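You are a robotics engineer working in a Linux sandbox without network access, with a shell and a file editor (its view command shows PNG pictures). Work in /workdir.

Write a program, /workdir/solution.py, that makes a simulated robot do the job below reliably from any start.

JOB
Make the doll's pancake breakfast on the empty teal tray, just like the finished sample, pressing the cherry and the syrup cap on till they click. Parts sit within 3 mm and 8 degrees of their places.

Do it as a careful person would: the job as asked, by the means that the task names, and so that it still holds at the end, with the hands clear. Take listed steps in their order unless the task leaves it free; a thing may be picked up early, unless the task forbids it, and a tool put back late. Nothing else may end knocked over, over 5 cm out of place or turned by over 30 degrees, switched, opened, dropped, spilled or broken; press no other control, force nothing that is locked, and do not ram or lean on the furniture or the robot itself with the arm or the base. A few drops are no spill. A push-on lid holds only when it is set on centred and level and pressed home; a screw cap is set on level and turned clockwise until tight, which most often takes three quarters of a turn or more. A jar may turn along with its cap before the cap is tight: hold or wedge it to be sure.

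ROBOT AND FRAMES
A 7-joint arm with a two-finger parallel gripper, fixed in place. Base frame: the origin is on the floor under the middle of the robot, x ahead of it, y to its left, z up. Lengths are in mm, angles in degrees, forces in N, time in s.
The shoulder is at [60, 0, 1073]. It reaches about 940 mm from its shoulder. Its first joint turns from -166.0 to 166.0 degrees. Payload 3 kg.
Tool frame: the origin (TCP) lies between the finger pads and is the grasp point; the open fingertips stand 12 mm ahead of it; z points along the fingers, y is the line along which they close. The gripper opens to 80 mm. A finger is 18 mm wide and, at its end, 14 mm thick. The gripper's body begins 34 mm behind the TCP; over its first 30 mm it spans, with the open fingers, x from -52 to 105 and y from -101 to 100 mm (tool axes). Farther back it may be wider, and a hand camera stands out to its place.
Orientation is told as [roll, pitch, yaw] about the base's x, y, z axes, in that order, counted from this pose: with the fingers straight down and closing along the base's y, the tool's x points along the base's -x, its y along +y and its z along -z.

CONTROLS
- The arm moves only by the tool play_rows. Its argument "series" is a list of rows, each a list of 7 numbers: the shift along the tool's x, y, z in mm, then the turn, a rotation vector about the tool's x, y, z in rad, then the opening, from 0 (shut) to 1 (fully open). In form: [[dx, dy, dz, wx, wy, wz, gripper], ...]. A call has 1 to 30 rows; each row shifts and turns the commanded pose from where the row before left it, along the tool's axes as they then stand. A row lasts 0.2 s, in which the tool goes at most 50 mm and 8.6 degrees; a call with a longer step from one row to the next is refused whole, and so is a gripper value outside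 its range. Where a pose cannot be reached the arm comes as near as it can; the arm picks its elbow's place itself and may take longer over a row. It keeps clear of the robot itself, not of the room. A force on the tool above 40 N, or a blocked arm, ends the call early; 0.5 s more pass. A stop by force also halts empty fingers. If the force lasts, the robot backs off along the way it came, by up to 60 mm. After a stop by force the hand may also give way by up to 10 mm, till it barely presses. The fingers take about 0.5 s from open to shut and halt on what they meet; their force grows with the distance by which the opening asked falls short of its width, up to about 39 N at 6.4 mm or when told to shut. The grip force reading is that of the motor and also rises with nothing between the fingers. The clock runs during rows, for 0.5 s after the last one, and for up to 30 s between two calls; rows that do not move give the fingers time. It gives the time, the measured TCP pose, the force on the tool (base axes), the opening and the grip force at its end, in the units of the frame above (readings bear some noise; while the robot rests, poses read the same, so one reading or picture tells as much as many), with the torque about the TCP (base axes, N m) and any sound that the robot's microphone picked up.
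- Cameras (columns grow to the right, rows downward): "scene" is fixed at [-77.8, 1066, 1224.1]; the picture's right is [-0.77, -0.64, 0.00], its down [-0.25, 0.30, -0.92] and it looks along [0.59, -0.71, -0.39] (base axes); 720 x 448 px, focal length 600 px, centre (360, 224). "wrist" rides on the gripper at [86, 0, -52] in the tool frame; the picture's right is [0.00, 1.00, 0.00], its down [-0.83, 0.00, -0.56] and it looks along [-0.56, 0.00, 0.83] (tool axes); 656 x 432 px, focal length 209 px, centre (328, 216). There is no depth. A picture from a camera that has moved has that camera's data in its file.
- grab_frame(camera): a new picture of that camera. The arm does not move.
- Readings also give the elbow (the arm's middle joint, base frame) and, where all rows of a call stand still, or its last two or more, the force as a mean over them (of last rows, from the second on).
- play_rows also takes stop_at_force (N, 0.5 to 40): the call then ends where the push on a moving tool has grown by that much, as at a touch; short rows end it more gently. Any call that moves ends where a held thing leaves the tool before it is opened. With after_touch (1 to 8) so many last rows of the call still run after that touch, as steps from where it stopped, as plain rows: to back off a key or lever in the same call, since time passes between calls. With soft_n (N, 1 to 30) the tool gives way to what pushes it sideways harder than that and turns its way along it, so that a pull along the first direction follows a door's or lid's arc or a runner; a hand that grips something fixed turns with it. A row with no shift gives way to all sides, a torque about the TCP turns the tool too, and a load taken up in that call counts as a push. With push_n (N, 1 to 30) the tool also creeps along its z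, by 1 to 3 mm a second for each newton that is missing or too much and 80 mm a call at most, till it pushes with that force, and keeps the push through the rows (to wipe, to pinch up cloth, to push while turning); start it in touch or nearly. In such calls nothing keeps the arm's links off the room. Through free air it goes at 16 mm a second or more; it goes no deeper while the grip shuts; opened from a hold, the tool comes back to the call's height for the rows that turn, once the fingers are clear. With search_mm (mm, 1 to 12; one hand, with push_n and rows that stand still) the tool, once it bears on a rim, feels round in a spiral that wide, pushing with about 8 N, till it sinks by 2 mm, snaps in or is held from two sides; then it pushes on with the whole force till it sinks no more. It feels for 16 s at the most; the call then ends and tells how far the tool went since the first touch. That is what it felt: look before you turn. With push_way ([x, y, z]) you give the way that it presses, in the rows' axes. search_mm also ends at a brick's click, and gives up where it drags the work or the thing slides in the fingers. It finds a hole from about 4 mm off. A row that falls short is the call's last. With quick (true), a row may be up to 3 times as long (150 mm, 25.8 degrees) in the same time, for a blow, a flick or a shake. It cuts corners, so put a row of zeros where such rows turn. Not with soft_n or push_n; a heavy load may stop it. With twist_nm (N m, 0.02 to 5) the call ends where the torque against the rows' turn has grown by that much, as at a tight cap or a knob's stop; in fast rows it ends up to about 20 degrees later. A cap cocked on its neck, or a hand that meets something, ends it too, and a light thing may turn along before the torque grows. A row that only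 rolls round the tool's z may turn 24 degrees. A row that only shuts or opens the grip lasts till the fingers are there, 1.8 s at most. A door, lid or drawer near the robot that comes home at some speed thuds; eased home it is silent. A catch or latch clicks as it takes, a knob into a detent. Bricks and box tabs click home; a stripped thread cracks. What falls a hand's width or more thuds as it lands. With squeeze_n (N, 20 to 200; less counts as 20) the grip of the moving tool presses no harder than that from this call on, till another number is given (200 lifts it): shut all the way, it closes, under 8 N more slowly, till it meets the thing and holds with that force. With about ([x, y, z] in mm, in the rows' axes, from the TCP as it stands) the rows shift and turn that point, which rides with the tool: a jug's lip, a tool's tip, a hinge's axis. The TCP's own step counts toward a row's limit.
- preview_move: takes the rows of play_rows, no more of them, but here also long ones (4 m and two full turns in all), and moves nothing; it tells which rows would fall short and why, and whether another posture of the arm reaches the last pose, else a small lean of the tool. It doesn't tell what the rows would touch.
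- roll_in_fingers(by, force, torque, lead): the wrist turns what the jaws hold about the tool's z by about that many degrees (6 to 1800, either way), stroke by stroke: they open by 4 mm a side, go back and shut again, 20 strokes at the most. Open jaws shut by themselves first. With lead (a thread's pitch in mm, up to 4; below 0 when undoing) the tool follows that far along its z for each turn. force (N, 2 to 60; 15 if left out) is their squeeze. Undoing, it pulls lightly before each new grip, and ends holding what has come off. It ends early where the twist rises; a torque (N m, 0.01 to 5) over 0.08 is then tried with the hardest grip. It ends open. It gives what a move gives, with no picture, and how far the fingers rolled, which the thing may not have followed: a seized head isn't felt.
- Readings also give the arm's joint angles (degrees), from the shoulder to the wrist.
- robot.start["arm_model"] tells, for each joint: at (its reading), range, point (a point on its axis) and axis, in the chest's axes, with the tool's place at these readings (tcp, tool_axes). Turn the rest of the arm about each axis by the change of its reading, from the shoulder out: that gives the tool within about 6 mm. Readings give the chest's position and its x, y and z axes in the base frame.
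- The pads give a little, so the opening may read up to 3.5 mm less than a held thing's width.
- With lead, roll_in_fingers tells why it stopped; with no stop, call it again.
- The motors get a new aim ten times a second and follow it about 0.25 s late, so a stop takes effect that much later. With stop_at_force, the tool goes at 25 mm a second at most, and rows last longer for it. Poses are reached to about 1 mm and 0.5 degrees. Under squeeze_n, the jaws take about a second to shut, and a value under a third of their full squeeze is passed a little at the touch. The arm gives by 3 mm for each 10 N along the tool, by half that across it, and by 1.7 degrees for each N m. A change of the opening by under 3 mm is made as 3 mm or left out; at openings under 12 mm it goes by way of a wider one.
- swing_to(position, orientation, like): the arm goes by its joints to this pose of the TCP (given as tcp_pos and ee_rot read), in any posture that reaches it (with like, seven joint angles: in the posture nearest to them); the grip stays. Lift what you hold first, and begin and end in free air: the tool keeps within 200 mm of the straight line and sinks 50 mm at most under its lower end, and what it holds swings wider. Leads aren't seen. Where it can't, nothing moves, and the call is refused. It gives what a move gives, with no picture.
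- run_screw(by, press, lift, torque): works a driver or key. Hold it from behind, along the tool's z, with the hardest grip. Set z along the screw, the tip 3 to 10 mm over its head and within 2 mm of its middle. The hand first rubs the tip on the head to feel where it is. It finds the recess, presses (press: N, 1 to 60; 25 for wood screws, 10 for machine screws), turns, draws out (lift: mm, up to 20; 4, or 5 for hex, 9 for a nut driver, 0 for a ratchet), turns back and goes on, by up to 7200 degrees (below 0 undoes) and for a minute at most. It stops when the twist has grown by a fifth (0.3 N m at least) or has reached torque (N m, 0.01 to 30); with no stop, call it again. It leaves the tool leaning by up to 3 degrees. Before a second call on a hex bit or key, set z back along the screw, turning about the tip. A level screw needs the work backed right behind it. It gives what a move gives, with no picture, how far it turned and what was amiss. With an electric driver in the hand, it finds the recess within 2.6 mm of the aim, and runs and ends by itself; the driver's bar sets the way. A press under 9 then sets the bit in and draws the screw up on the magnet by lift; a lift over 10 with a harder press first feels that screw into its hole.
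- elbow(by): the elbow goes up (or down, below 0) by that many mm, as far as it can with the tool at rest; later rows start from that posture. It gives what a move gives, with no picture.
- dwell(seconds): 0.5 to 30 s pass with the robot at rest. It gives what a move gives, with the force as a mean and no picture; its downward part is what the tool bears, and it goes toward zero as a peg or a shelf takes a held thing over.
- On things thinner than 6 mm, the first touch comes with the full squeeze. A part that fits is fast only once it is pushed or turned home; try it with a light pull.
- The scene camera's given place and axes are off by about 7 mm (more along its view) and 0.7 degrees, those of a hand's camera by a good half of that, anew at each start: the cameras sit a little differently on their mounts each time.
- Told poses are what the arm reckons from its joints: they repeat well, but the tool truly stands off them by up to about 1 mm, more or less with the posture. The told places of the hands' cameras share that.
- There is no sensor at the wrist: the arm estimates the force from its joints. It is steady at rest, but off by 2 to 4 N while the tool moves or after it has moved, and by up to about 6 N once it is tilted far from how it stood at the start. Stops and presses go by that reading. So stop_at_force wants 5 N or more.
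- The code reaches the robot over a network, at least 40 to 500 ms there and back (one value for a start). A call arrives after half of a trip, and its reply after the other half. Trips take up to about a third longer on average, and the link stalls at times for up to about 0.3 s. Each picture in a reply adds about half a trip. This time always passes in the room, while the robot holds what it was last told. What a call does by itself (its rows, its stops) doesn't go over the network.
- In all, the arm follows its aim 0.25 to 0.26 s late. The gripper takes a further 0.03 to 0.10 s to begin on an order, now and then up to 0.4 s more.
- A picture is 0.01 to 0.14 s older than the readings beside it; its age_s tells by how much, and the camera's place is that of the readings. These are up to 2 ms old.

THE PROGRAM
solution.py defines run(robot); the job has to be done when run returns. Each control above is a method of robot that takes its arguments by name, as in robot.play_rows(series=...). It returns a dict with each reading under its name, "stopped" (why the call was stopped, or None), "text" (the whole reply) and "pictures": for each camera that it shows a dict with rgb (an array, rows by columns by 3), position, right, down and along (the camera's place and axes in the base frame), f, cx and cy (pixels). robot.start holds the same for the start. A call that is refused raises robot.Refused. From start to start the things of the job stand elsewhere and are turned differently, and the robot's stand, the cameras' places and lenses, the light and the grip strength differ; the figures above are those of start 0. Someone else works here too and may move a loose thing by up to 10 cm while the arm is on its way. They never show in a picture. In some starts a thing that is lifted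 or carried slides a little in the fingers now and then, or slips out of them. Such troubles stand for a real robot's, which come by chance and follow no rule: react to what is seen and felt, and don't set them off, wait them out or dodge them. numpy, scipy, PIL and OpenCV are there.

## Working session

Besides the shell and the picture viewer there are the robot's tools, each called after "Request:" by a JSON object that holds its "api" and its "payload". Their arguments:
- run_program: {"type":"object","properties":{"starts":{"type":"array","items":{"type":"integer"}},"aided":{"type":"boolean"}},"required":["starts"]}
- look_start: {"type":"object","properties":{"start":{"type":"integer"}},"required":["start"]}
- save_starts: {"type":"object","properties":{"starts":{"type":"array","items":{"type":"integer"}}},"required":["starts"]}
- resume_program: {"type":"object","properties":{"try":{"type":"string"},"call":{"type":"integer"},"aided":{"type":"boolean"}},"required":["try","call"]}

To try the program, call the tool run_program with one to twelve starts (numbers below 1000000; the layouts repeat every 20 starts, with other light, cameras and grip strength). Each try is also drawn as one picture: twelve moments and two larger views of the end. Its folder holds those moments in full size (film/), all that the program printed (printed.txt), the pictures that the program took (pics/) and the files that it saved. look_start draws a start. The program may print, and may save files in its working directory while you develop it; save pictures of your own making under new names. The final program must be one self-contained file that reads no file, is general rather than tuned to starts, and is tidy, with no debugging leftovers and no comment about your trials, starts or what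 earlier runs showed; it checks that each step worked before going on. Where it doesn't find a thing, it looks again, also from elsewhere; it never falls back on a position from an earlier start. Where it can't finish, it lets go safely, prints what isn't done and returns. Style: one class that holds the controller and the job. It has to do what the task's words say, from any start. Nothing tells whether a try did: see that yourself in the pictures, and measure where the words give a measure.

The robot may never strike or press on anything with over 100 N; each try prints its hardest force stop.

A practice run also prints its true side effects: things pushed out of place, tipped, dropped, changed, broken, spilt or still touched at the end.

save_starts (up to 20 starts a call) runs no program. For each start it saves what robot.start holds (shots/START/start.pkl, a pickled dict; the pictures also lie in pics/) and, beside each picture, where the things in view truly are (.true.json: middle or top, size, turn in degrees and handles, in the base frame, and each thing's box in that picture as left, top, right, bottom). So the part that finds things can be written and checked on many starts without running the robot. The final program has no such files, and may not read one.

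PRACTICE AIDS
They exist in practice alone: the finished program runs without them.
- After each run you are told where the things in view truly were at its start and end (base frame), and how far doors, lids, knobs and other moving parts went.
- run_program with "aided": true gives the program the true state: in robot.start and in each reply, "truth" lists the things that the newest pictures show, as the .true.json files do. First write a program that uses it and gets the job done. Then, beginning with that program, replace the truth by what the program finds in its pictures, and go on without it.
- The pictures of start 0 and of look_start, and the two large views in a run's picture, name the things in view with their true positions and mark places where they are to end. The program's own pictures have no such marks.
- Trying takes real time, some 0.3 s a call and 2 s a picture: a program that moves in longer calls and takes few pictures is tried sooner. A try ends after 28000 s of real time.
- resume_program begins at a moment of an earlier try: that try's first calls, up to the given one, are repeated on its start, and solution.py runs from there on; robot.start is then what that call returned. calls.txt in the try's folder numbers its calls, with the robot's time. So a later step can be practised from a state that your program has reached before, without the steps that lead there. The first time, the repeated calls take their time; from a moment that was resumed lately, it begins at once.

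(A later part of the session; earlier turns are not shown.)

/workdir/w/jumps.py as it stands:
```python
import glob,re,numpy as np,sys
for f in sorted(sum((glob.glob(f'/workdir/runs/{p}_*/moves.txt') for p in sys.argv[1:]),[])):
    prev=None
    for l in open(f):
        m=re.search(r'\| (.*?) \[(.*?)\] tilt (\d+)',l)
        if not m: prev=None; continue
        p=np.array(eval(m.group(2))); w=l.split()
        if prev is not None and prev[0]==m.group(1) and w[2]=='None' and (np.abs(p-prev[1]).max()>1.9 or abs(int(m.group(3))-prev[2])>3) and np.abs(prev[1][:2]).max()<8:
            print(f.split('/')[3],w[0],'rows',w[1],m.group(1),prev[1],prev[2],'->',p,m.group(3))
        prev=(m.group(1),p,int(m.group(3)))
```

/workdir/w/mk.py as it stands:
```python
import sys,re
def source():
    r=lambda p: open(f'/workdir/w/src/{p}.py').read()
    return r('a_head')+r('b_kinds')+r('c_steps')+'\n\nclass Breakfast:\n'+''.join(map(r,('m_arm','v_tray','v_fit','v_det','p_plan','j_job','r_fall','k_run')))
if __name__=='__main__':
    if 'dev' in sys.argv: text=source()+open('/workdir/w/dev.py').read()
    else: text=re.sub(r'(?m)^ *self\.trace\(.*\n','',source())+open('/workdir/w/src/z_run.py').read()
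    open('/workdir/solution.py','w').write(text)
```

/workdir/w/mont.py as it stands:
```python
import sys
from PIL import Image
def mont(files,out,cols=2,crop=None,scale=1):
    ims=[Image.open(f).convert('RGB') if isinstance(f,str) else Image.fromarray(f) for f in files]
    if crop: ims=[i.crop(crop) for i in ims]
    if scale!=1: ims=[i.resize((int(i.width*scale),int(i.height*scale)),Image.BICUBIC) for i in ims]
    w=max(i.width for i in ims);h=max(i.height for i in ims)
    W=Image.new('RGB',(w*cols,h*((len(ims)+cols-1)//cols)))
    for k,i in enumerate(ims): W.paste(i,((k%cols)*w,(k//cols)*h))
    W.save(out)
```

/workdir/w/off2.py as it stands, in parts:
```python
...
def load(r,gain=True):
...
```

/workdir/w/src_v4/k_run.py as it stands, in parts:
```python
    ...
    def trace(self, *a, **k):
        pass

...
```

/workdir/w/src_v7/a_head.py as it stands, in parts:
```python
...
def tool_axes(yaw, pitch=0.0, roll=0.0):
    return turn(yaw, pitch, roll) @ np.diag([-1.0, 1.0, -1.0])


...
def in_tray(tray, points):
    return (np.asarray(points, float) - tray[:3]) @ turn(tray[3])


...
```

Request:
{"api": "run_program", "payload": {"starts": [7016,8001,8004,8008,8009,8011,8013,8014,8015,8017,8018,8019], "aided": true}}

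```text
start 7016: the program ran to its end; ended at 834 s after 457 calls; force stops 0; side effects: none; picture: runs/046_start7016/film.png
truly, at the start (base frame, mm): doll breakfast tray middle [417.0, 545.0, 799.0], turned -45.0 degrees; large foam pancake middle [341.0, 695.0, 764.0], turned -122.0 degrees; large foam pancake middle [477.0, 277.0, 764.0], turned 46.0 degrees; medium foam pancake middle [639.0, 374.0, 764.0], turned 74.0 degrees; medium foam pancake middle [244.0, 595.0, 764.0], turned 60.0 degrees; small foam pancake middle [395.0, 413.0, 764.0], turned 177.0 degrees; small foam pancake middle [655.0, 293.0, 764.0], turned 118.0 degrees; foam cream swirl middle [354.0, 352.0, 765.0], turned 59.0 degrees; toy strawberry middle [472.0, 371.0, 770.0], turned 22.0 degrees; toy strawberry middle [487.0, 409.0, 770.0], turned 139.0 degrees; toy strawberry middle [289.0, 457.0, 770.0], turned -130.0 degrees; doll egg cup middle [725.0, 285.0, 770.0], turned 154.0 degrees; toy egg middle [608.0, 429.0, 771.0], turned 174.0 degrees; toy juice tumbler middle [556.0, 304.0, 776.0], turned 16.0 degrees; toy syrup bottle middle [548.0, 452.0, 781.0], turned 162.0 degrees; toy cherry middle [188.0, 562.0, 768.0], turned -126.0 degrees
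truly, at the end (base frame, mm): doll breakfast tray middle [417.0, 545.0, 799.0], turned -45.0 degrees; large foam pancake middle [378.0, 584.0, 777.0], turned -143.0 degrees; large foam pancake middle [378.0, 584.0, 785.0], turned 81.0 degrees; medium foam pancake middle [378.0, 584.0, 793.0], turned 121.0 degrees; medium foam pancake middle [378.0, 584.0, 801.0], turned 54.0 degrees; small foam pancake middle [378.0, 584.0, 817.0], turned -135.0 degrees; small foam pancake middle [378.0, 584.0, 809.0], turned 172.0 degrees; foam cream swirl middle [378.0, 584.0, 826.0], turned 90.0 degrees; toy strawberry middle [394.0, 506.0, 781.0], turned 162.0 degrees; toy strawberry middle [421.0, 480.0, 781.0], turned -1.0 degrees; toy strawberry middle [446.0, 456.0, 781.0], turned 75.0 degrees; doll egg cup middle [454.0, 512.0, 779.0], turned -66.0 degrees; toy egg middle [454.0, 512.0, 791.0], turned 59.0 degrees; toy juice tumbler middle [505.0, 515.0, 785.0], turned -76.0 degrees; toy syrup bottle middle [457.0, 563.0, 790.0], turned -44.0 degrees; toy cherry middle [378.0, 584.0, 840.0], turned -81.0 degrees
the cherry does not show clearly
The breakfast is made.
JUDGE [] 1.2 t=834 pics=101

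start 8001: the program ran to its end; ended at 785 s after 416 calls; force stops 0; side effects: none; picture: runs/046_start8001/film.png
truly, at the start (base frame, mm): doll breakfast tray middle [417.0, 544.0, 799.0], turned -45.0 degrees; large foam pancake middle [295.0, 659.0, 764.0], turned -52.0 degrees; large foam pancake middle [641.0, 364.0, 764.0], turned 105.0 degrees; medium foam pancake middle [673.0, 239.0, 764.0], turned -117.0 degrees; medium foam pancake middle [197.0, 562.0, 764.0], turned -46.0 degrees; small foam pancake middle [572.0, 410.0, 764.0], turned -38.0 degrees; small foam pancake middle [395.0, 398.0, 764.0], turned -35.0 degrees; foam cream swirl middle [271.0, 523.0, 765.0], turned 102.0 degrees; toy strawberry middle [522.0, 424.0, 770.0], turned 130.0 degrees; toy strawberry middle [415.0, 345.0, 770.0], turned 28.0 degrees; toy strawberry middle [471.0, 396.0, 770.0], turned -63.0 degrees; doll egg cup middle [592.0, 218.0, 770.0], turned 21.0 degrees; toy egg middle [379.0, 448.0, 771.0], turned 67.0 degrees; toy juice tumbler middle [316.0, 456.0, 776.0], turned 128.0 degrees; toy syrup bottle middle [717.0, 296.0, 781.0], turned -10.0 degrees; toy cherry middle [115.0, 632.0, 768.0], turned -72.0 degrees
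truly, at the end (base frame, mm): doll breakfast tray middle [417.0, 545.0, 799.0], turned -45.0 degrees; large foam pancake middle [378.0, 584.0, 777.0], turned -42.0 degrees; large foam pancake middle [378.0, 584.0, 785.0], turned 154.0 degrees; medium foam pancake middle [378.0, 584.0, 801.0], turned -71.0 degrees; medium foam pancake middle [378.0, 584.0, 793.0], turned -43.0 degrees; small foam pancake middle [378.0, 583.0, 817.0], turned -1.0 degrees; small foam pancake middle [378.0, 584.0, 809.0], turned -7.0 degrees; foam cream swirl middle [378.0, 583.0, 826.0], turned 133.0 degrees; toy strawberry middle [421.0, 481.0, 781.0], turned -33.0 degrees; toy strawberry middle [446.0, 455.0, 781.0], turned -112.0 degrees; toy strawberry middle [395.0, 506.0, 781.0], turned 60.0 degrees; doll egg cup middle [454.0, 510.0, 779.0], turned -18.0 degrees; toy egg middle [454.0, 511.0, 791.0], turned -29.0 degrees; toy juice tumbler middle [505.0, 513.0, 785.0], turned 6.0 degrees; toy syrup bottle middle [458.0, 561.0, 790.0], turned -42.0 degrees; toy cherry middle [378.0, 584.0, 840.0], turned -76.0 degrees
The breakfast is made.
JUDGE [] 1.8 t=784 pics=89

start 8004: the program ran to its end; ended at 865 s after 514 calls; force stops 0; side effects: none; picture: runs/046_start8004/film.png
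truly, at the start (base frame, mm): doll breakfast tray middle [382.0, 438.0, 799.0], turned -45.0 degrees; large foam pancake middle [300.0, 583.0, 764.0], turned -30.0 degrees; large foam pancake middle [619.0, 45.0, 764.0], turned 35.0 degrees; medium foam pancake middle [377.0, 229.0, 764.0], turned 138.0 degrees; medium foam pancake middle [214.0, 505.0, 764.0], turned 54.0 degrees; small foam pancake middle [517.0, 331.0, 764.0], turned -69.0 degrees; small foam pancake middle [446.0, 172.0, 764.0], turned 36.0 degrees; foam cream swirl middle [198.0, 384.0, 765.0], turned -79.0 degrees; toy strawberry middle [453.0, 271.0, 770.0], turned -35.0 degrees; toy strawberry middle [273.0, 309.0, 770.0], turned 144.0 degrees; toy strawberry middle [253.0, 409.0, 770.0], turned 52.0 degrees; doll egg cup middle [650.0, 257.0, 770.0], turned -177.0 degrees; toy egg middle [683.0, 182.0, 771.0], turned 34.0 degrees; toy juice tumbler middle [547.0, 202.0, 776.0], turned 3.0 degrees; toy syrup bottle middle [678.0, 92.0, 781.0], turned -76.0 degrees; toy cherry middle [145.0, 482.0, 768.0], turned -87.0 degrees
truly, at the end (base frame, mm): doll breakfast tray middle [382.0, 438.0, 799.0], turned -45.0 degrees; large foam pancake middle [343.0, 477.0, 785.0], turned 1.0 degrees; large foam pancake middle [343.0, 477.0, 777.0], turned 104.0 degrees; medium foam pancake middle [343.0, 477.0, 801.0], turned -168.0 degrees; medium foam pancake middle [343.0, 477.0, 793.0], turned 61.0 degrees; small foam pancake middle [343.0, 478.0, 817.0], turned -91.0 degrees; small foam pancake middle [343.0, 477.0, 809.0], turned 78.0 degrees; foam cream swirl middle [343.0, 477.0, 826.0], turned -76.0 degrees; toy strawberry middle [360.0, 399.0, 781.0], turned 114.0 degrees; toy strawberry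 middle [385.0, 373.0, 781.0], turned -2.0 degrees; toy strawberry middle [411.0, 348.0, 781.0], turned -93.0 degrees; doll egg cup middle [419.0, 405.0, 779.0], turned 142.0 degrees; toy egg middle [418.0, 404.0, 791.0], turned -57.0 degrees; toy juice tumbler middle [470.0, 408.0, 785.0], turned -87.0 degrees; toy syrup bottle middle [422.0, 456.0, 790.0], turned -45.0 degrees; toy cherry middle [343.0, 477.0, 840.0], turned -87.0 degrees
the tumbler does not show clearly
the small pancake does not go onto its seat
The breakfast is made.
JUDGE [] 1.2 t=865 pics=104

start 8008: the program ran to its end; ended at 882 s after 508 calls; force stops 0; side effects: none; picture: runs/046_start8008/film.png
truly, at the start (base frame, mm): doll breakfast tray middle [495.0, 389.0, 799.0], turned -42.0 degrees; large foam pancake middle [392.0, 544.0, 764.0], turned -73.0 degrees; large foam pancake middle [516.0, 191.0, 764.0], turned -45.0 degrees; medium foam pancake middle [755.0, 125.0, 764.0], turned -148.0 degrees; medium foam pancake middle [275.0, 418.0, 764.0], turned -6.0 degrees; small foam pancake middle [698.0, 189.0, 764.0], turned -152.0 degrees; small foam pancake middle [768.0, 228.0, 764.0], turned 156.0 degrees; foam cream swirl middle [472.0, 239.0, 765.0], turned 109.0 degrees; toy strawberry middle [585.0, 279.0, 770.0], turned -48.0 degrees; toy strawberry middle [656.0, 284.0, 770.0], turned 36.0 degrees; toy strawberry middle [381.0, 267.0, 770.0], turned -179.0 degrees; doll egg cup middle [638.0, 34.0, 770.0], turned -48.0 degrees; toy egg middle [415.0, 333.0, 771.0], turned 73.0 degrees; toy juice tumbler middle [725.0, 52.0, 776.0], turned -42.0 degrees; toy syrup bottle middle [582.0, 166.0, 781.0], turned -157.0 degrees; toy cherry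 middle [359.0, 319.0, 768.0], turned -165.0 degrees
truly, at the end (base frame, mm): doll breakfast tray middle [495.0, 390.0, 799.0], turned -42.0 degrees; large foam pancake middle [455.0, 427.0, 785.0], turned -105.0 degrees; large foam pancake middle [454.0, 427.0, 777.0], turned 34.0 degrees; medium foam pancake middle [455.0, 427.0, 793.0], turned -76.0 degrees; medium foam pancake middle [455.0, 427.0, 801.0], turned 20.0 degrees; small foam pancake middle [455.0, 427.0, 809.0], turned -89.0 degrees; small foam pancake middle [455.0, 427.0, 817.0], turned -114.0 degrees; foam cream swirl middle [455.0, 427.0, 826.0], turned -174.0 degrees; toy strawberry middle [528.0, 302.0, 781.0], turned 126.0 degrees; toy strawberry middle [502.0, 326.0, 781.0], turned -98.0 degrees; toy strawberry middle [474.0, 350.0, 781.0], turned -37.0 degrees; doll egg cup middle [534.0, 358.0, 779.0], turned 35.0 degrees; toy egg middle [535.0, 358.0, 791.0], turned -27.0 degrees; toy juice tumbler middle [584.0, 363.0, 785.0], turned -102.0 degrees; toy syrup bottle middle [534.0, 409.0, 790.0], turned -39.0 degrees; toy cherry middle [455.0, 427.0, 840.0], turned -128.0 degrees
the syrup bottle does not go onto its seat
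the bottle's label faces the wrong way
the large pancake does not show clearly
The breakfast is made.
JUDGE [] 1.5 t=881 pics=111

start 8009: the program ran to its end; ended at 727 s after 420 calls; force stops 0; side effects: none; picture: runs/046_start8009/film.png
truly, at the start (base frame, mm): doll breakfast tray middle [488.0, 403.0, 799.0], turned -45.0 degrees; large foam pancake middle [300.0, 430.0, 764.0], turned -65.0 degrees; large foam pancake middle [810.0, 164.0, 764.0], turned -72.0 degrees; medium foam pancake middle [616.0, 254.0, 764.0], turned 43.0 degrees; medium foam pancake middle [375.0, 282.0, 764.0], turned -102.0 degrees; small foam pancake middle [722.0, 42.0, 764.0], turned 147.0 degrees; small foam pancake middle [474.0, 213.0, 764.0], turned 19.0 degrees; foam cream swirl middle [351.0, 365.0, 765.0], turned -83.0 degrees; toy strawberry middle [539.0, 192.0, 770.0], turned -136.0 degrees; toy strawberry middle [446.0, 296.0, 770.0], turned -20.0 degrees; toy strawberry middle [649.0, 216.0, 770.0], turned -22.0 degrees; doll egg cup middle [594.0, 105.0, 770.0], turned -23.0 degrees; toy egg middle [661.0, 131.0, 771.0], turned 67.0 degrees; toy juice tumbler middle [593.0, 193.0, 776.0], turned -134.0 degrees; toy syrup bottle middle [693.0, 266.0, 781.0], turned 64.0 degrees; toy cherry middle [184.0, 523.0, 768.0], turned 93.0 degrees
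truly, at the end (base frame, mm): doll breakfast tray middle [488.0, 403.0, 799.0], turned -45.0 degrees; large foam pancake middle [449.0, 443.0, 785.0], turned -46.0 degrees; large foam pancake middle [448.0, 442.0, 777.0], turned -14.0 degrees; medium foam pancake middle [449.0, 442.0, 801.0], turned 106.0 degrees; medium foam pancake middle [449.0, 443.0, 793.0], turned -76.0 degrees; small foam pancake middle [449.0, 443.0, 809.0], turned -131.0 degrees; small foam pancake middle [449.0, 443.0, 817.0], turned 76.0 degrees; foam cream swirl middle [449.0, 442.0, 826.0], turned -55.0 degrees; toy strawberry middle [466.0, 364.0, 781.0], turned 25.0 degrees; toy strawberry middle [516.0, 314.0, 781.0], turned -159.0 degrees; toy strawberry middle [491.0, 339.0, 781.0], turned -151.0 degrees; doll egg cup middle [525.0, 370.0, 779.0], turned 55.0 degrees; toy egg middle [524.0, 370.0, 791.0], turned -22.0 degrees; toy juice tumbler middle [575.0, 373.0, 785.0], turned 148.0 degrees; toy syrup bottle middle [527.0, 421.0, 790.0], turned -46.0 degrees; toy cherry middle [449.0, 442.0, 840.0], turned 99.0 degrees
The breakfast is made.
JUDGE [] 1.3 t=726 pics=89

start 8011: the program ran to its end; ended at 797 s after 417 calls; force stops 0; side effects: none; picture: runs/046_start8011/film.png
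truly, at the start (base frame, mm): doll breakfast tray middle [348.0, 463.0, 799.0], turned -44.0 degrees; large foam pancake middle [288.0, 623.0, 764.0], turned 139.0 degrees; large foam pancake middle [481.0, 208.0, 764.0], turned 123.0 degrees; medium foam pancake middle [565.0, 114.0, 764.0], turned 150.0 degrees; medium foam pancake middle [129.0, 473.0, 764.0], turned 131.0 degrees; small foam pancake middle [495.0, 366.0, 764.0], turned -34.0 degrees; small foam pancake middle [439.0, 330.0, 764.0], turned 47.0 degrees; foam cream swirl middle [310.0, 265.0, 765.0], turned 119.0 degrees; toy strawberry middle [240.0, 383.0, 770.0], turned 165.0 degrees; toy strawberry middle [388.0, 285.0, 770.0], turned -93.0 degrees; toy strawberry middle [306.0, 372.0, 770.0], turned 36.0 degrees; doll egg cup middle [546.0, 187.0, 770.0], turned -125.0 degrees; toy egg middle [498.0, 276.0, 771.0], turned 168.0 degrees; toy juice tumbler middle [567.0, 321.0, 776.0], turned 103.0 degrees; toy syrup bottle middle [468.0, 134.0, 781.0], turned 125.0 degrees; toy cherry middle [196.0, 437.0, 768.0], turned 6.0 degrees
truly, at the end (base frame, mm): doll breakfast tray middle [347.0, 463.0, 799.0], turned -44.0 degrees; large foam pancake middle [308.0, 501.0, 785.0], turned 176.0 degrees; large foam pancake middle [308.0, 502.0, 777.0], turned -180.0 degrees; medium foam pancake middle [308.0, 501.0, 793.0], turned -136.0 degrees; medium foam pancake middle [308.0, 502.0, 801.0], turned 130.0 degrees; small foam pancake middle [308.0, 501.0, 809.0], turned 18.0 degrees; small foam pancake middle [308.0, 501.0, 817.0], turned 78.0 degrees; foam cream swirl middle [308.0, 501.0, 826.0], turned 164.0 degrees; toy strawberry middle [352.0, 399.0, 781.0], turned 14.0 degrees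; toy strawberry middle [378.0, 373.0, 781.0], turned 136.0 degrees; toy strawberry middle [325.0, 423.0, 781.0], turned -148.0 degrees; doll egg cup middle [386.0, 430.0, 779.0], turned -164.0 degrees; toy egg middle [385.0, 430.0, 791.0], turned 59.0 degrees; toy juice tumbler middle [436.0, 434.0, 785.0], turned 14.0 degrees; toy syrup bottle middle [387.0, 481.0, 790.0], turned -40.0 degrees; toy cherry middle [308.0, 501.0, 840.0], turned 43.0 degrees
The breakfast is made.
JUDGE [] 1.7 t=797 pics=89

start 8013: the program ran to its end; ended at 706 s after 421 calls; force stops 0; side effects: none; picture: runs/046_start8013/film.png
truly, at the start (base frame, mm): doll breakfast tray middle [454.0, 442.0, 799.0], turned -45.0 degrees; large foam pancake middle [275.0, 441.0, 764.0], turned -27.0 degrees; large foam pancake middle [504.0, 197.0, 764.0], turned -37.0 degrees; medium foam pancake middle [576.0, 245.0, 764.0], turned -148.0 degrees; medium foam pancake middle [326.0, 537.0, 764.0], turned 149.0 degrees; small foam pancake middle [561.0, 157.0, 764.0], turned 140.0 degrees; small foam pancake middle [694.0, 102.0, 764.0], turned -95.0 degrees; foam cream swirl middle [335.0, 339.0, 765.0], turned -138.0 degrees; toy strawberry middle [306.0, 376.0, 770.0], turned 19.0 degrees; toy strawberry middle [375.0, 593.0, 770.0], turned -6.0 degrees; toy strawberry middle [649.0, 39.0, 770.0], turned 161.0 degrees; doll egg cup middle [701.0, 220.0, 770.0], turned 92.0 degrees; toy egg middle [592.0, 78.0, 771.0], turned -159.0 degrees; toy juice tumbler middle [753.0, 133.0, 776.0], turned -42.0 degrees; toy syrup bottle middle [635.0, 301.0, 781.0], turned -93.0 degrees; toy cherry middle [170.0, 526.0, 768.0], turned -103.0 degrees
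truly, at the end (base frame, mm): doll breakfast tray middle [454.0, 442.0, 799.0], turned -45.0 degrees; large foam pancake middle [415.0, 481.0, 785.0], turned 2.0 degrees; large foam pancake middle [415.0, 481.0, 777.0], turned 7.0 degrees; medium foam pancake middle [414.0, 481.0, 801.0], turned -106.0 degrees; medium foam pancake middle [415.0, 481.0, 793.0], turned 165.0 degrees; small foam pancake middle [415.0, 481.0, 809.0], turned -163.0 degrees; small foam pancake middle [415.0, 481.0, 817.0], turned -45.0 degrees; foam cream swirl middle [415.0, 481.0, 826.0], turned -106.0 degrees; toy strawberry middle [432.0, 402.0, 781.0], turned 146.0 degrees; toy strawberry middle [483.0, 352.0, 781.0], turned 104.0 degrees; toy strawberry middle [458.0, 378.0, 781.0], turned 61.0 degrees; doll egg cup middle [491.0, 408.0, 779.0], turned 57.0 degrees; toy egg middle [491.0, 408.0, 791.0], turned 115.0 degrees; toy juice tumbler middle [542.0, 412.0, 785.0], turned -139.0 degrees; toy syrup bottle middle [494.0, 459.0, 790.0], turned -45.0 degrees; toy cherry middle [415.0, 481.0, 840.0], turned -97.0 degrees
The breakfast is made.
JUDGE [] 1.2 t=706 pics=89

start 8014: the program ran to its end; ended at 794 s after 444 calls; force stops 0; side effects: none; picture: runs/046_start8014/film.png
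truly, at the start (base frame, mm): doll breakfast tray middle [537.0, 70.0, 799.0], turned -92.0 degrees; large foam pancake middle [497.0, 258.0, 764.0], turned -91.0 degrees; large foam pancake middle [388.0, -209.0, 764.0], turned -151.0 degrees; medium foam pancake middle [534.0, -131.0, 764.0], turned -53.0 degrees; medium foam pancake middle [343.0, 208.0, 764.0], turned 109.0 degrees; small foam pancake middle [553.0, -237.0, 764.0], turned -129.0 degrees; small foam pancake middle [428.0, -20.0, 764.0], turned -91.0 degrees; foam cream swirl middle [426.0, 186.0, 765.0], turned 20.0 degrees; toy strawberry middle [412.0, 247.0, 770.0], turned -39.0 degrees; toy strawberry middle [375.0, 124.0, 770.0], turned 147.0 degrees; toy strawberry middle [462.0, -196.0, 770.0], turned -103.0 degrees; doll egg cup middle [468.0, -308.0, 770.0], turned 52.0 degrees; toy egg middle [430.0, 93.0, 771.0], turned -144.0 degrees; toy juice tumbler middle [369.0, -61.0, 776.0], turned -105.0 degrees; toy syrup bottle middle [447.0, -117.0, 781.0], turned 82.0 degrees; toy cherry middle [367.0, 425.0, 768.0], turned 52.0 degrees
truly, at the end (base frame, mm): doll breakfast tray middle [544.0, 113.0, 799.0], turned -91.0 degrees; large foam pancake middle [546.0, 168.0, 777.0], turned -88.0 degrees; large foam pancake middle [546.0, 168.0, 785.0], turned -86.0 degrees; medium foam pancake middle [545.0, 168.0, 801.0], turned 10.0 degrees; medium foam pancake middle [546.0, 167.0, 793.0], turned 111.0 degrees; small foam pancake middle [545.0, 167.0, 817.0], turned -73.0 degrees; small foam pancake middle [546.0, 168.0, 809.0], turned -54.0 degrees; foam cream swirl middle [545.0, 167.0, 826.0], turned 47.0 degrees; toy strawberry middle [499.0, 30.0, 781.0], turned 158.0 degrees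; toy strawberry middle [500.0, 66.0, 781.0], turned -6.0 degrees; toy strawberry middle [500.0, 102.0, 781.0], turned 73.0 degrees; doll egg cup middle [545.0, 63.0, 779.0], turned 127.0 degrees; toy egg middle [546.0, 62.0, 791.0], turned 80.0 degrees; toy juice tumbler middle [581.0, 27.0, 785.0], turned 161.0 degrees; toy syrup bottle middle [584.0, 96.0, 790.0], turned -92.0 degrees; toy cherry middle [546.0, 168.0, 840.0], turned 31.0 degrees
The breakfast is made.
JUDGE [] 2.2 t=793 pics=97

start 8015: the program ran to its end; ended at 732 s after 457 calls; force stops 0; side effects: none; picture: runs/046_start8015/film.png
truly, at the start (base frame, mm): doll breakfast tray middle [541.0, 488.0, 799.0], turned -43.0 degrees; large foam pancake middle [402.0, 585.0, 764.0], turned 177.0 degrees; large foam pancake middle [702.0, 234.0, 764.0], turned -5.0 degrees; medium foam pancake middle [743.0, 362.0, 764.0], turned 161.0 degrees; medium foam pancake middle [338.0, 506.0, 764.0], turned 22.0 degrees; small foam pancake middle [739.0, 143.0, 764.0], turned -132.0 degrees; small foam pancake middle [680.0, 406.0, 764.0], turned 71.0 degrees; foam cream swirl middle [375.0, 435.0, 765.0], turned -92.0 degrees; toy strawberry middle [520.0, 356.0, 770.0], turned -61.0 degrees; toy strawberry middle [646.0, 163.0, 770.0], turned 94.0 degrees; toy strawberry middle [417.0, 390.0, 770.0], turned -118.0 degrees; doll egg cup middle [545.0, 306.0, 770.0], turned 91.0 degrees; toy egg middle [794.0, 287.0, 771.0], turned 50.0 degrees; toy juice tumbler middle [590.0, 260.0, 776.0], turned -135.0 degrees; toy syrup bottle middle [782.0, 179.0, 781.0], turned 82.0 degrees; toy cherry middle [444.0, 430.0, 768.0], turned -153.0 degrees
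truly, at the end (base frame, mm): doll breakfast tray middle [541.0, 488.0, 799.0], turned -43.0 degrees; large foam pancake middle [501.0, 526.0, 785.0], turned -158.0 degrees; large foam pancake middle [501.0, 526.0, 777.0], turned 58.0 degrees; medium foam pancake middle [501.0, 526.0, 801.0], turned -147.0 degrees; medium foam pancake middle [501.0, 526.0, 793.0], turned 47.0 degrees; small foam pancake middle [501.0, 526.0, 809.0], turned -73.0 degrees; small foam pancake middle [501.0, 526.0, 817.0], turned 102.0 degrees; foam cream swirl middle [501.0, 526.0, 826.0], turned -64.0 degrees; toy strawberry middle [573.0, 400.0, 781.0], turned 156.0 degrees; toy strawberry middle [546.0, 425.0, 781.0], turned -25.0 degrees; toy strawberry middle [520.0, 449.0, 781.0], turned 18.0 degrees; doll egg cup middle [579.0, 456.0, 779.0], turned 146.0 degrees; toy egg middle [578.0, 456.0, 791.0], turned -167.0 degrees; toy juice tumbler middle [629.0, 461.0, 785.0], turned 143.0 degrees; toy syrup bottle middle [580.0, 507.0, 790.0], turned -44.0 degrees; toy cherry middle [501.0, 526.0, 840.0], turned -113.0 degrees
the syrup bottle does not show clearly
the syrup bottle is not where it was seen
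the bottle's label faces the wrong way
The breakfast is made.
JUDGE [] 1.4 t=732 pics=101

start 8017: the program ran to its end; ended at 750 s after 439 calls; force stops 0; side effects: none; picture: runs/046_start8017/film.png
truly, at the start (base frame, mm): doll breakfast tray middle [488.0, 474.0, 799.0], turned -45.0 degrees; large foam pancake middle [336.0, 434.0, 764.0], turned -132.0 degrees; large foam pancake middle [742.0, 276.0, 764.0], turned -144.0 degrees; medium foam pancake middle [830.0, 201.0, 764.0], turned 55.0 degrees; medium foam pancake middle [285.0, 484.0, 764.0], turned -47.0 degrees; small foam pancake middle [752.0, 125.0, 764.0], turned 18.0 degrees; small foam pancake middle [566.0, 190.0, 764.0], turned -76.0 degrees; foam cream swirl middle [355.0, 361.0, 765.0], turned 40.0 degrees; toy strawberry middle [457.0, 355.0, 770.0], turned 163.0 degrees; toy strawberry middle [522.0, 270.0, 770.0], turned -177.0 degrees; toy strawberry middle [496.0, 332.0, 770.0], turned 168.0 degrees; doll egg cup middle [642.0, 185.0, 770.0], turned -23.0 degrees; toy egg middle [704.0, 189.0, 771.0], turned 44.0 degrees; toy juice tumbler middle [667.0, 320.0, 776.0], turned 104.0 degrees; toy syrup bottle middle [638.0, 247.0, 781.0], turned 37.0 degrees; toy cherry middle [332.0, 525.0, 768.0], turned 101.0 degrees
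truly, at the end (base frame, mm): doll breakfast tray middle [470.0, 520.0, 799.0], turned -45.0 degrees; large foam pancake middle [432.0, 560.0, 785.0], turned -101.0 degrees; large foam pancake middle [432.0, 559.0, 777.0], turned -82.0 degrees; medium foam pancake middle [431.0, 560.0, 801.0], turned 41.0 degrees; medium foam pancake middle [432.0, 559.0, 793.0], turned -32.0 degrees; small foam pancake middle [432.0, 560.0, 817.0], turned 73.0 degrees; small foam pancake middle [432.0, 560.0, 809.0], turned -14.0 degrees; foam cream swirl middle [432.0, 560.0, 826.0], turned 73.0 degrees; toy strawberry middle [449.0, 481.0, 781.0], turned -55.0 degrees; toy strawberry middle [500.0, 430.0, 781.0], turned 60.0 degrees; toy strawberry middle [474.0, 456.0, 781.0], turned 37.0 degrees; doll egg cup middle [508.0, 486.0, 779.0], turned -57.0 degrees; toy egg middle [507.0, 486.0, 791.0], turned -49.0 degrees; toy juice tumbler middle [558.0, 489.0, 785.0], turned 16.0 degrees; toy syrup bottle middle [510.0, 538.0, 790.0], turned -46.0 degrees; toy cherry middle [432.0, 559.0, 840.0], turned 170.0 degrees
The breakfast is made.
JUDGE [] 1.4 t=750 pics=97

start 8018: the program ran to its end; ended at 837 s after 466 calls; force stops 0; side effects: none; picture: runs/046_start8018/film.png
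truly, at the start (base frame, mm): doll breakfast tray middle [346.0, 474.0, 799.0], turned -45.0 degrees; large foam pancake middle [206.0, 568.0, 764.0], turned -39.0 degrees; large foam pancake middle [382.0, 245.0, 764.0], turned -72.0 degrees; medium foam pancake middle [507.0, 239.0, 764.0], turned -174.0 degrees; medium foam pancake middle [138.0, 499.0, 764.0], turned -45.0 degrees; small foam pancake middle [652.0, 173.0, 764.0], turned 46.0 degrees; small foam pancake middle [574.0, 302.0, 764.0], turned 63.0 degrees; foam cream swirl middle [233.0, 415.0, 765.0], turned 81.0 degrees; toy strawberry middle [188.0, 485.0, 770.0], turned 37.0 degrees; toy strawberry middle [272.0, 383.0, 770.0], turned 130.0 degrees; toy strawberry middle [187.0, 376.0, 770.0], turned -150.0 degrees; doll egg cup middle [452.0, 301.0, 770.0], turned 55.0 degrees; toy egg middle [513.0, 64.0, 771.0], turned 109.0 degrees; toy juice tumbler middle [338.0, 340.0, 776.0], turned 169.0 degrees; toy syrup bottle middle [478.0, 397.0, 781.0], turned -39.0 degrees; toy cherry middle [39.0, 606.0, 768.0], turned 75.0 degrees
truly, at the end (base frame, mm): doll breakfast tray middle [346.0, 474.0, 799.0], turned -45.0 degrees; large foam pancake middle [307.0, 513.0, 785.0], turned -15.0 degrees; large foam pancake middle [307.0, 513.0, 777.0], turned -31.0 degrees; medium foam pancake middle [308.0, 513.0, 793.0], turned -129.0 degrees; medium foam pancake middle [307.0, 513.0, 801.0], turned 84.0 degrees; small foam pancake middle [307.0, 513.0, 809.0], turned 109.0 degrees; small foam pancake middle [307.0, 513.0, 817.0], turned 119.0 degrees; foam cream swirl middle [307.0, 512.0, 826.0], turned 101.0 degrees; toy strawberry middle [350.0, 409.0, 781.0], turned -154.0 degrees;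 toy strawberry middle [376.0, 384.0, 781.0], turned -22.0 degrees; toy strawberry middle [324.0, 434.0, 781.0], turned -37.0 degrees; doll egg cup middle [382.0, 440.0, 779.0], turned 1.0 degrees; toy egg middle [384.0, 440.0, 791.0], turned 25.0 degrees; toy juice tumbler middle [435.0, 442.0, 785.0], turned 74.0 degrees; toy syrup bottle middle [386.0, 491.0, 790.0], turned -42.0 degrees; toy cherry middle [307.0, 513.0, 840.0], turned 66.0 degrees
the bottle's label faces the wrong way
the strawberry does not show clearly
The breakfast is made.
JUDGE [] 1.9 t=837 pics=107

start 8019: the program ran to its end; ended at 744 s after 437 calls; force stops 0; side effects: none; picture: runs/046_start8019/film.png
truly, at the start (base frame, mm): doll breakfast tray middle [452.0, 297.0, 799.0], turned -45.0 degrees; large foam pancake middle [328.0, 412.0, 764.0], turned -28.0 degrees; large foam pancake middle [674.0, 103.0, 764.0], turned -179.0 degrees; medium foam pancake middle [425.0, 142.0, 764.0], turned 157.0 degrees; medium foam pancake middle [276.0, 341.0, 764.0], turned -46.0 degrees; small foam pancake middle [598.0, 76.0, 764.0], turned 133.0 degrees; small foam pancake middle [566.0, -30.0, 764.0], turned 60.0 degrees; foam cream swirl middle [344.0, 194.0, 765.0], turned 62.0 degrees; toy strawberry middle [648.0, 183.0, 770.0], turned 116.0 degrees; toy strawberry middle [556.0, 126.0, 770.0], turned 178.0 degrees; toy strawberry middle [366.0, 238.0, 770.0], turned 168.0 degrees; doll egg cup middle [486.0, 22.0, 770.0], turned -89.0 degrees; toy egg middle [523.0, 60.0, 771.0], turned -142.0 degrees; toy juice tumbler middle [589.0, 236.0, 776.0], turned 143.0 degrees; toy syrup bottle middle [655.0, -43.0, 781.0], turned 32.0 degrees; toy cherry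 middle [391.0, 442.0, 768.0], turned 169.0 degrees
truly, at the end (base frame, mm): doll breakfast tray middle [451.0, 297.0, 799.0], turned -45.0 degrees; large foam pancake middle [412.0, 336.0, 785.0], turned -12.0 degrees; large foam pancake middle [412.0, 336.0, 777.0], turned -108.0 degrees; medium foam pancake middle [412.0, 336.0, 793.0], turned -145.0 degrees; medium foam pancake middle [412.0, 336.0, 801.0], turned -36.0 degrees; small foam pancake middle [412.0, 336.0, 817.0], turned -150.0 degrees; small foam pancake middle [412.0, 336.0, 809.0], turned 135.0 degrees; foam cream swirl middle [412.0, 335.0, 826.0], turned 108.0 degrees; toy strawberry middle [480.0, 208.0, 781.0], turned -15.0 degrees; toy strawberry middle [455.0, 233.0, 781.0], turned 49.0 degrees; toy strawberry middle [429.0, 258.0, 781.0], turned -44.0 degrees; doll egg cup middle [489.0, 263.0, 779.0], turned -110.0 degrees; toy egg middle [489.0, 264.0, 791.0], turned 133.0 degrees; toy juice tumbler middle [539.0, 266.0, 785.0], turned 14.0 degrees; toy syrup bottle middle [491.0, 315.0, 790.0], turned -42.0 degrees; toy cherry middle [412.0, 336.0, 840.0], turned -146.0 degrees
The breakfast is made.
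JUDGE [] 1.5 t=744 pics=89
```

```bash
cd /workdir/w; cat > u29.py <<'E'
import glob,re,numpy as np,sys,collections
D=collections.defaultdict(list)
for f in sorted(sum((glob.glob(f'/workdir/runs/{p}_*/trace.txt') for p in sys.argv[1:]),[])):
    for l in open(f):
        m=re.search(r'judge kind=(.*?) off=(\[.*?\]) tilt=(\S+) yaw=(\S+)',l)
        if m: D[m.group(1)].append(eval(m.group(2))+[float(m.group(3)),float(m.group(4))])
np.set_printoptions(precision=1,suppress=True)
for k,v in D.items():
    v=np.array(v); print(f'{k:15s}',len(v),'mean',v[:,:3].mean(0),'sd',v[:,:3].std(0),'max',np.linalg.norm(v[:,:3],axis=1).max().round(1),'tilt',v[:,3].max(), np.sort(v[:,4])[[0,1,-2,-1]] if 'bottle' in k else '')
E
python u29.py 045 046; python jumps.py 046; grep -B12 -A8 "small pancake does not go" ../runs/046_start8004/trace.txt | cut -c1-200
```

```text
syrup bottle    24 mean [ 0.1  0.5 -0.5] sd [0.7 0.4 0. ] max 1.8 tilt 0.0 [-4. -1.  3.  4.]
tumbler         24 mean [ 0.1  0.2 -0.5] sd [0.8 0.6 0. ] max 2.2 tilt 0.0 
strawberry      72 mean [-0.1  0.  -0.2] sd [0.6 0.6 0. ] max 1.6 tilt 0.0 
egg cup         24 mean [0.1 0.3 0. ] sd [0.6 0.6 0. ] max 1.7 tilt 0.0 
egg             24 mean [-0.1  0.3  0. ] sd [0.6 0.6 0. ] max 1.5 tilt 0.0 
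large pancake   48 mean [-0.1  0.1  0. ] sd [0.5 0.6 0. ] max 1.4 tilt 0.0 
medium pancake  48 mean [-0.1  0.2  0. ] sd [0.5 0.5 0. ] max 1.5 tilt 0.0 
small pancake   48 mean [-0.1  0.2  0. ] sd [0.5 0.6 0. ] max 1.4 tilt 0.0 
cream           24 mean [0.1 0.1 0. ] sd [0.5 0.6 0. ] max 1.4 tilt 0.0 
cherry          24 mean [-0.   0.1  1. ] sd [0.4 0.5 0. ] max 1.5 tilt 0.0 
046_start8004 415 rows 11 small pancake [-0.8  0.4  9.5] 0 -> [-0.2 -0.3 12.7] 1
046_start8008 52 rows 20 syrup bottle [1.2 0.9 0.9] 0 -> [-0.8  1.5  4.2] 0
046_start8008 60 rows 30 syrup bottle [-0.6  0.9  4.1] 0 -> [ 0.4 -1.5  3.6] 0
046_start8008 61 rows 15 syrup bottle [ 0.4 -1.5  3.6] 0 -> [-1.9 -0.3  3.2] 0
046_start8008 124 rows 21 tumbler [ 1.8 -0.2  9.4] 0 -> [-0.7 -1.7  9.5] 0
046_start8008 144 rows 22 strawberry [ 0.7 -0.5  3.2] 1 -> [-1.3  0.3  3.9] 1
046_start8008 165 rows 24 strawberry [ 1.4 -0.1  3.5] 0 -> [-1.7 -0.3  3.1] 0
046_start8008 186 rows 30 strawberry [1.6 0.7 4.4] 0 -> [-1.2 -0.2  3.7] 0
046_start8008 227 rows 16 egg [ 1.2 -0.2  9.8] 0 -> [-1.2 -1.3  9.7] 0
046_start8015 95 rows 13 syrup bottle [0.8 1.7 0. ] 0 -> [ 1.1 -0.6 -0. ] 0
046_start8018 188 rows 22 strawberry [-1.2 -0.1  3.3] 0 -> [-0.6 -0.6  5.2] 0
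046_start8018 356 rows 11 small pancake [-0.2  0.7 10.3] 0 -> [-0.2  0.5 12.8] 0
046_start8019 118 rows 25 strawberry [ 1.  -0.3  3.8] 0 -> [-1.8 -0.4  3.9] 0
[348 p84 t618] check off=[-1.1,-0.0,-0.0] score=0.77 marks=143 clicked=False
[348 p84 t618] grasp kind=small pancake at=[516.9,329.9,760.2] score=0.92 room=16.11 att=(80.83,0)
[353 p86 t624] near foot=[517.2,330.1,760.2] kind=small pancake scores=(1.00,1.00)
[357 p86 t631] picked yaw=None foot=[-0.1,0.0,13.9] w=24.80
[368 p87 t645] hover step=small pancake plan={cost=-11.33 room=4.32 lift=0.00 attitude=(134.31,0)} tray=[-0.1,0.3,-0.5,-0.1] marks=138
[371 p87 t650] down left=25.71 clicked=False
[375 p87 t656] down left=25.71 clicked=False
[379 p87 t662] down left=25.81 clicked=False
[383 p87 t668] down left=25.71 clicked=False
[387 p87 t674] down left=25.71 clicked=False
[391 p87 t680] down left=24.81 clicked=False
[395 p87 t686] down left=25.21 clicked=False
[396 p87 t688] trouble text=the small pancake does not go onto its seat
[403 p87 t706] grasp kind=small pancake at=[528.1,255.0,759.9] score=0.50 room=38.15 att=(48.58,0)
[409 p89 t714] near foot=[524.8,259.1,759.7] kind=small pancake scores=(1.00,1.00)
[413 p89 t720] picked yaw=None foot=[-0.3,0.0,13.5] w=24.60
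[424 p90 t735] hover step=small pancake plan={cost=-11.09 room=4.15 lift=0.00 attitude=(134.31,0)} tray=[-0.1,0.2,-0.5,-0.0] marks=141
[427 p90 t740] down left=24.31 clicked=False
[432 p90 t748] down left=24.81 clicked=False
[436 p90 t757] down left=3.21 clicked=False
[440 p91 t761] check off=[-0.8,0.6,-0.0] score=0.94 marks=145 clicked=False
```

```bash
cd /workdir/w; cat > u30.py <<'E'
from off2 import *
import re,sys
r=sys.argv[1]; a,c=int(sys.argv[2]),int(sys.argv[3])
b,V,d=load(r)
for l in open(f'../runs/{r}/moves.txt'):
    w=l.split(); n=int(w[0])
    if not a<=n<=c: continue
    L=[eval(x) for x in re.findall(r'\[[-0-9., ]+\]',l)]
    tcp,rot,F=map(np.array,L[:3]); R=tool_axes(*rot[::-1])
    m=re.search(r'\| (.*?) \[(.*?)\] tilt (\d+)',l)
    s=''
    if m: p=np.array(eval(m.group(2))); s=f'part {(in_tray(b.tray,tcp+R@p)-[-55,0,0]).round(1)} inhand {p} tilt {m.group(3)}'
    print(n,w[1],w[2],(in_tray(b.tray,tcp)-[-55,0,0]).round(1),'F',F,s,'STOP' if 'stopped' in l else '')
E
python u30.py 046_start8004 366 437
```

```text
366 4 None [  0.5 -63.1 106.9] F [0.8 0.7 1.5] part [  5.5 -63.5  97.4] inhand [5.  0.5 9.4] tilt 0 
367 4 None [ -0.1   0.4 106.5] F [-0.5  1.1  0.6] part [ 5.5  0.2 96.4] inhand [ 5.6  0.2 10. ] tilt 0 
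369 3 None [  0.3  -0.1 100.8] F [0.4 0.4 1.5] part [ 5.5  0.2 91.4] inhand [ 5.2 -0.3  9.3] tilt 0 
370 25 6.0 [-0.   0.2 92.7] F [ 1.  -0.4  1.2] part [ 5.5  0.2 83.4] inhand [ 5.5 -0.1  9.2] tilt 0 STOP
371 20 6.0 [-0.   0.2 92.7] F [1.4 0.1 1.3] part [ 5.5  0.2 83.4] inhand [ 5.5 -0.1  9.2] tilt 0 STOP
372 3 None [-0.   0.1 96.5] F [-1.1  0.9  1. ] part [ 5.5  0.2 86.4] inhand [ 5.5 -0.2 10. ] tilt 1 
373 3 None [ -1.4  -0.2 101. ] F [0.7 0.2 1.2] part [ 3.4 -0.6 91.4] inhand [4.8 0.3 9.5] tilt 1 
374 25 6.0 [-1.9  0.1 92.7] F [0.  1.1 1.7] part [ 4.1  0.2 83.4] inhand [ 6.  -0.1  9.2] tilt 1 STOP
375 20 6.0 [-1.8  0.1 92.7] F [-0.1  2.1  1.3] part [ 4.1  0.2 83.4] inhand [ 5.9 -0.1  9.2] tilt 1 STOP
376 3 None [-1.8  0.2 96.8] F [0.2 1.  0.8] part [ 3.4 -0.5 87.5] inhand [5.2 0.6 9.3] tilt 0 
377 3 None [  1.1   0.6 100.7] F [0.  0.6 0.6] part [ 6.2  0.9 91.5] inhand [ 5.  -0.4  9.2] tilt 0 
378 25 6.0 [ 1.1  0.5 92.8] F [0.8 0.4 0.8] part [ 6.2  0.9 83.5] inhand [ 5.1 -0.4  9.3] tilt 0 STOP
379 20 6.0 [ 1.1  0.5 92.8] F [-1.1  1.4  1. ] part [ 6.2  0.9 83.5] inhand [ 5.  -0.5  9.3] tilt 0 STOP
380 3 None [ 1.3  0.6 96.6] F [-0.4  0.9  1.3] part [ 6.2  0.9 86.4] inhand [ 5.  -0.4 10.1] tilt 1 
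381 3 None [  0.1  -1.8 101.2] F [-0.6  0.   0.7] part [ 4.8 -2.  91.4] inhand [4.7 0.1 9.7] tilt 1 
382 25 6.0 [ 0.3 -1.9 92.7] F [-0.5  0.1  1.4] part [ 4.8 -1.9 83.4] inhand [ 4.5 -0.   9.2] tilt 1 STOP
383 20 6.0 [ 0.3 -1.9 92.7] F [ 0.8 -0.5  1.3] part [ 4.8 -1.9 83.4] inhand [ 4.5 -0.   9.2] tilt 1 STOP
384 3 None [ 0.1 -2.1 96.5] F [-0.4  1.1  0.9] part [ 4.8 -2.  86.5] inhand [ 4.6 -0.1 10. ] tilt 1 
385 3 None [ -1.3   1.6 101.1] F [0.8 0.2 0.8] part [ 4.1  1.6 91.5] inhand [5.3 0.  9.6] tilt 1 
386 25 6.0 [-1.1  1.7 92.7] F [-0.4  0.6  1.2] part [ 4.1  1.7 83.5] inhand [5.2 0.1 9.2] tilt 1 STOP
387 20 6.0 [-1.2  1.7 92.7] F [-0.4  1.2  1.8] part [ 4.1  1.6 83.5] inhand [5.3 0.1 9.2] tilt 1 STOP
388 3 None [-0.7  1.5 96.7] F [-0.9  0.7  1.5] part [ 4.1  1.6 87.4] inhand [ 4.8 -0.2  9.2] tilt 1 
389 3 None [ -2.6   0.8 100.7] F [-0.4  1.2  0.5] part [ 1.9  0.9 90.4] inhand [ 4.6 -0.1 10.2] tilt 1 
390 25 6.0 [-2.6  0.7 92. ] F [0.7 1.4 1.7] part [ 1.9  0.9 82.4] inhand [ 4.6 -0.3  9.5] tilt 1 STOP
391 19 6.0 [-3.   0.8 91.8] F [0.5 1.1 0.9] part [ 2.   0.9 82.4] inhand [ 5.  -0.2  9.3] tilt 1 STOP
392 3 None [-3.   0.8 95.2] F [0.7 1.6 1. ] part [ 2.   0.9 85.5] inhand [ 5.  -0.1  9.8] tilt 1 
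393 4 None [  2.8  -0.7 100.9] F [0.  1.4 0.4] part [ 7.7 -0.5 91.5] inhand [ 4.8 -0.2  9.4] tilt 1 
394 25 6.0 [ 2.8 -0.4 92.2] F [1.4 1.  1.9] part [ 7.6 -0.5 82.5] inhand [4.8 0.  9.8] tilt 2 STOP
395 19 6.0 [ 2.6 -0.3 92.2] F [0.6 0.8 1.2] part [ 7.6 -0.6 82.5] inhand [5.  0.2 9.7] tilt 4 STOP
396 3 None [ 2.4 -0.5 96.2] F [ 1.3 -0.4  0.7] part [ 7.7 -0.5 86.4] inhand [ 5.3 -0.1  9.7] tilt 4 
397 2 None [  2.7  -0.4 104.1] F [0.1 1.6 0.3] part [ 7.6 -0.5 94.4] inhand [5.  0.1 9.6] tilt 4 
398 30 None [288.2 -24.5 103.9] F [ 1.2  1.1 -0.4] part [282.7 -23.7  94.5] inhand [5.5 0.1 9.4] tilt 4 
399 6 None [288.2 -25.2  35.2] F [0.5 1.1 0.1] part [282.7 -23.8  25.5] inhand [5.6 0.8 9.8] tilt 4 
400 18 6.0 [288.  -25.5  14.1] F [ 0.5 -0.5  1.5] part [282.7 -25.1   4.5] inhand [ 5.3 -0.2  9.6] tilt 0 STOP
401 3 None [288.  -25.5  14.1] F [ 0.5 -0.3  0.7]  
402 4 None [287.9 -25.6  34.1] F [0.2 0.9 0.9]  
403 4 None [288.3 -25.5 119.5] F [-0.9  1.  -0.6]  
404 0 None [288.1 -25.6 119.5] F [-0.9  0.9 -0.7]  
405 17 None [342.5  63.1 119.5] F [0.3 1.8 0.9]  
407 5 None [287.3 -26.1 119.8] F [ 0.6  1.9 -0.5]  
408 3 None [287.9 -26.1  67.8] F [0.8 2.8 0.9]  
410 3 None [282.6 -25.2  25.8] F [ 0.7 -0.2  0.8]  
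411 4 6.0 [282.6 -24.7  18.4] F [-0.2  2.1  0.3]  
412 6 6.0 [282.6 -25.5  13.6] F [-0.1  0.3  1.8]  
413 3 None [282.6 -25.5  13.7] F [0.  0.3 2. ]  
414 3 None [282.5 -25.2  40. ] F [0.2 1.4 0.3] part [282.  -24.4  30.5] inhand [-0.8  0.4  9.5] tilt 0 
415 11 None [ 205.  -104.7   40.2] F [0.5 0.9 0.5] part [ 204.9 -104.4   27.4] inhand [-0.2 -0.3 12.7] tilt 1 
416 2 None [ 204.9 -104.8   40.1] F [-0.1  1.3 -1. ] part [ 204.2 -105.1   27.4] inhand [-0.6  0.6 12.6] tilt 1 
417 7 None [  45.8 -105.8   39.7] F [0.5 1.5 0. ] part [  45.2 -105.9   27.5] inhand [-0.6  0.1 12.2] tilt 1 
418 3 None [  46.1 -105.2   55.8] F [ 1.4  0.  -0.1] part [  45.9 -105.1   43.4] inhand [-0.2 -0.1 12.3] tilt 1 
419 3 None [  -0.4 -105.    55.6] F [1.  0.9 0.5] part [  -0.8 -105.1   43.5] inhand [-0.4  0.1 12.1] tilt 1 
420 3 None [   0.2 -105.    71.7] F [ 0.2  1.4 -0.7] part [  -0.9 -105.1   59.5] inhand [-1.1  0.1 12.2] tilt 1 
421 3 None [  0.2 -62.7  71.2] F [-1.2  1.1  0.8] part [ -0.8 -62.7  58.4] inhand [-1.  -0.1 12.8] tilt 1 
422 4 None [  0.2 -63.2 105.8] F [-0.9  0.4  0.5] part [ -0.1 -63.5  93.5] inhand [-0.4  0.2 12.3] tilt 1 
423 4 None [  0.1  -0.1 106.2] F [0.8 0.8 0.7] part [-0.9 -0.5 94.4] inhand [-1.   0.5 11.8] tilt 1 
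425 3 None [  0.1  -0.4 100.6] F [ 0.6  0.3 -1.6] part [-0.8 -0.5 88.4] inhand [-0.9  0.1 12.1] tilt 1 
426 25 6.0 [ 0.1  0.3 91. ] F [ 0.2 -0.1  0.2] part [-0.8  0.9 78.5] inhand [-0.9 -0.6 12.5] tilt 1 STOP
427 19 6.0 [ 0.1  0.3 90.9] F [ 0.  -0.2  0.6] part [-0.9  0.9 78.5] inhand [-1.  -0.5 12.4] tilt 1 STOP
428 3 None [ 0.2 -0.  95. ] F [-1.   0.4 -0.1] part [-0.2  0.1 82.4] inhand [-0.4 -0.2 12.5] tilt 1 
429 3 None [ -1.6  -0.3 100.5] F [-0.2  0.7 -0.5] part [-2.3 -0.5 88.4] inhand [-0.7  0.2 12. ] tilt 1 
430 25 6.0 [-1.3 -0.4 93.5] F [-0.7 -0.1 -0.5] part [-2.3 -0.5 81.4] inhand [-1.   0.1 12. ] tilt 1 STOP
431 20 6.0 [-0.4  0.2 91.5] F [ 1.1 -0.2  0.9] part [-1.6  0.1 79.4] inhand [-1.2 -0.  12. ] tilt 1 STOP
432 19 6.0 [-0.4  0.1 91.4] F [ 1.8 -0.4  1.2] part [-1.6  0.2 79.4] inhand [-1.2 -0.2 11.9] tilt 1 STOP
433 3 None [-1.4 -0.4 95.4] F [1.  0.9 0.5] part [-2.2 -0.5 83.4] inhand [-0.9  0.1 11.9] tilt 1 
434 3 None [  0.3  -0.1 100.5] F [0.8 0.  0.8] part [-0.1  0.2 88.5] inhand [-0.4 -0.2 12. ] tilt 1 
435 25 6.0 [-0.1  0.3 69.9] F [-0.6 -0.6  3.9] part [-1.6  0.2 57.4] inhand [-1.5  0.1 12.4] tilt 1 STOP
436 5 6.0 [ 0.1  0.3 69.8] F [-0.5  1.3  3.4] part [-0.9  0.9 57.5] inhand [-1.  -0.5 12.3] tilt 0 STOP
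437 3 None [ 0.1  0.3 68.8] F [0.6 0.2 0.1]  
```

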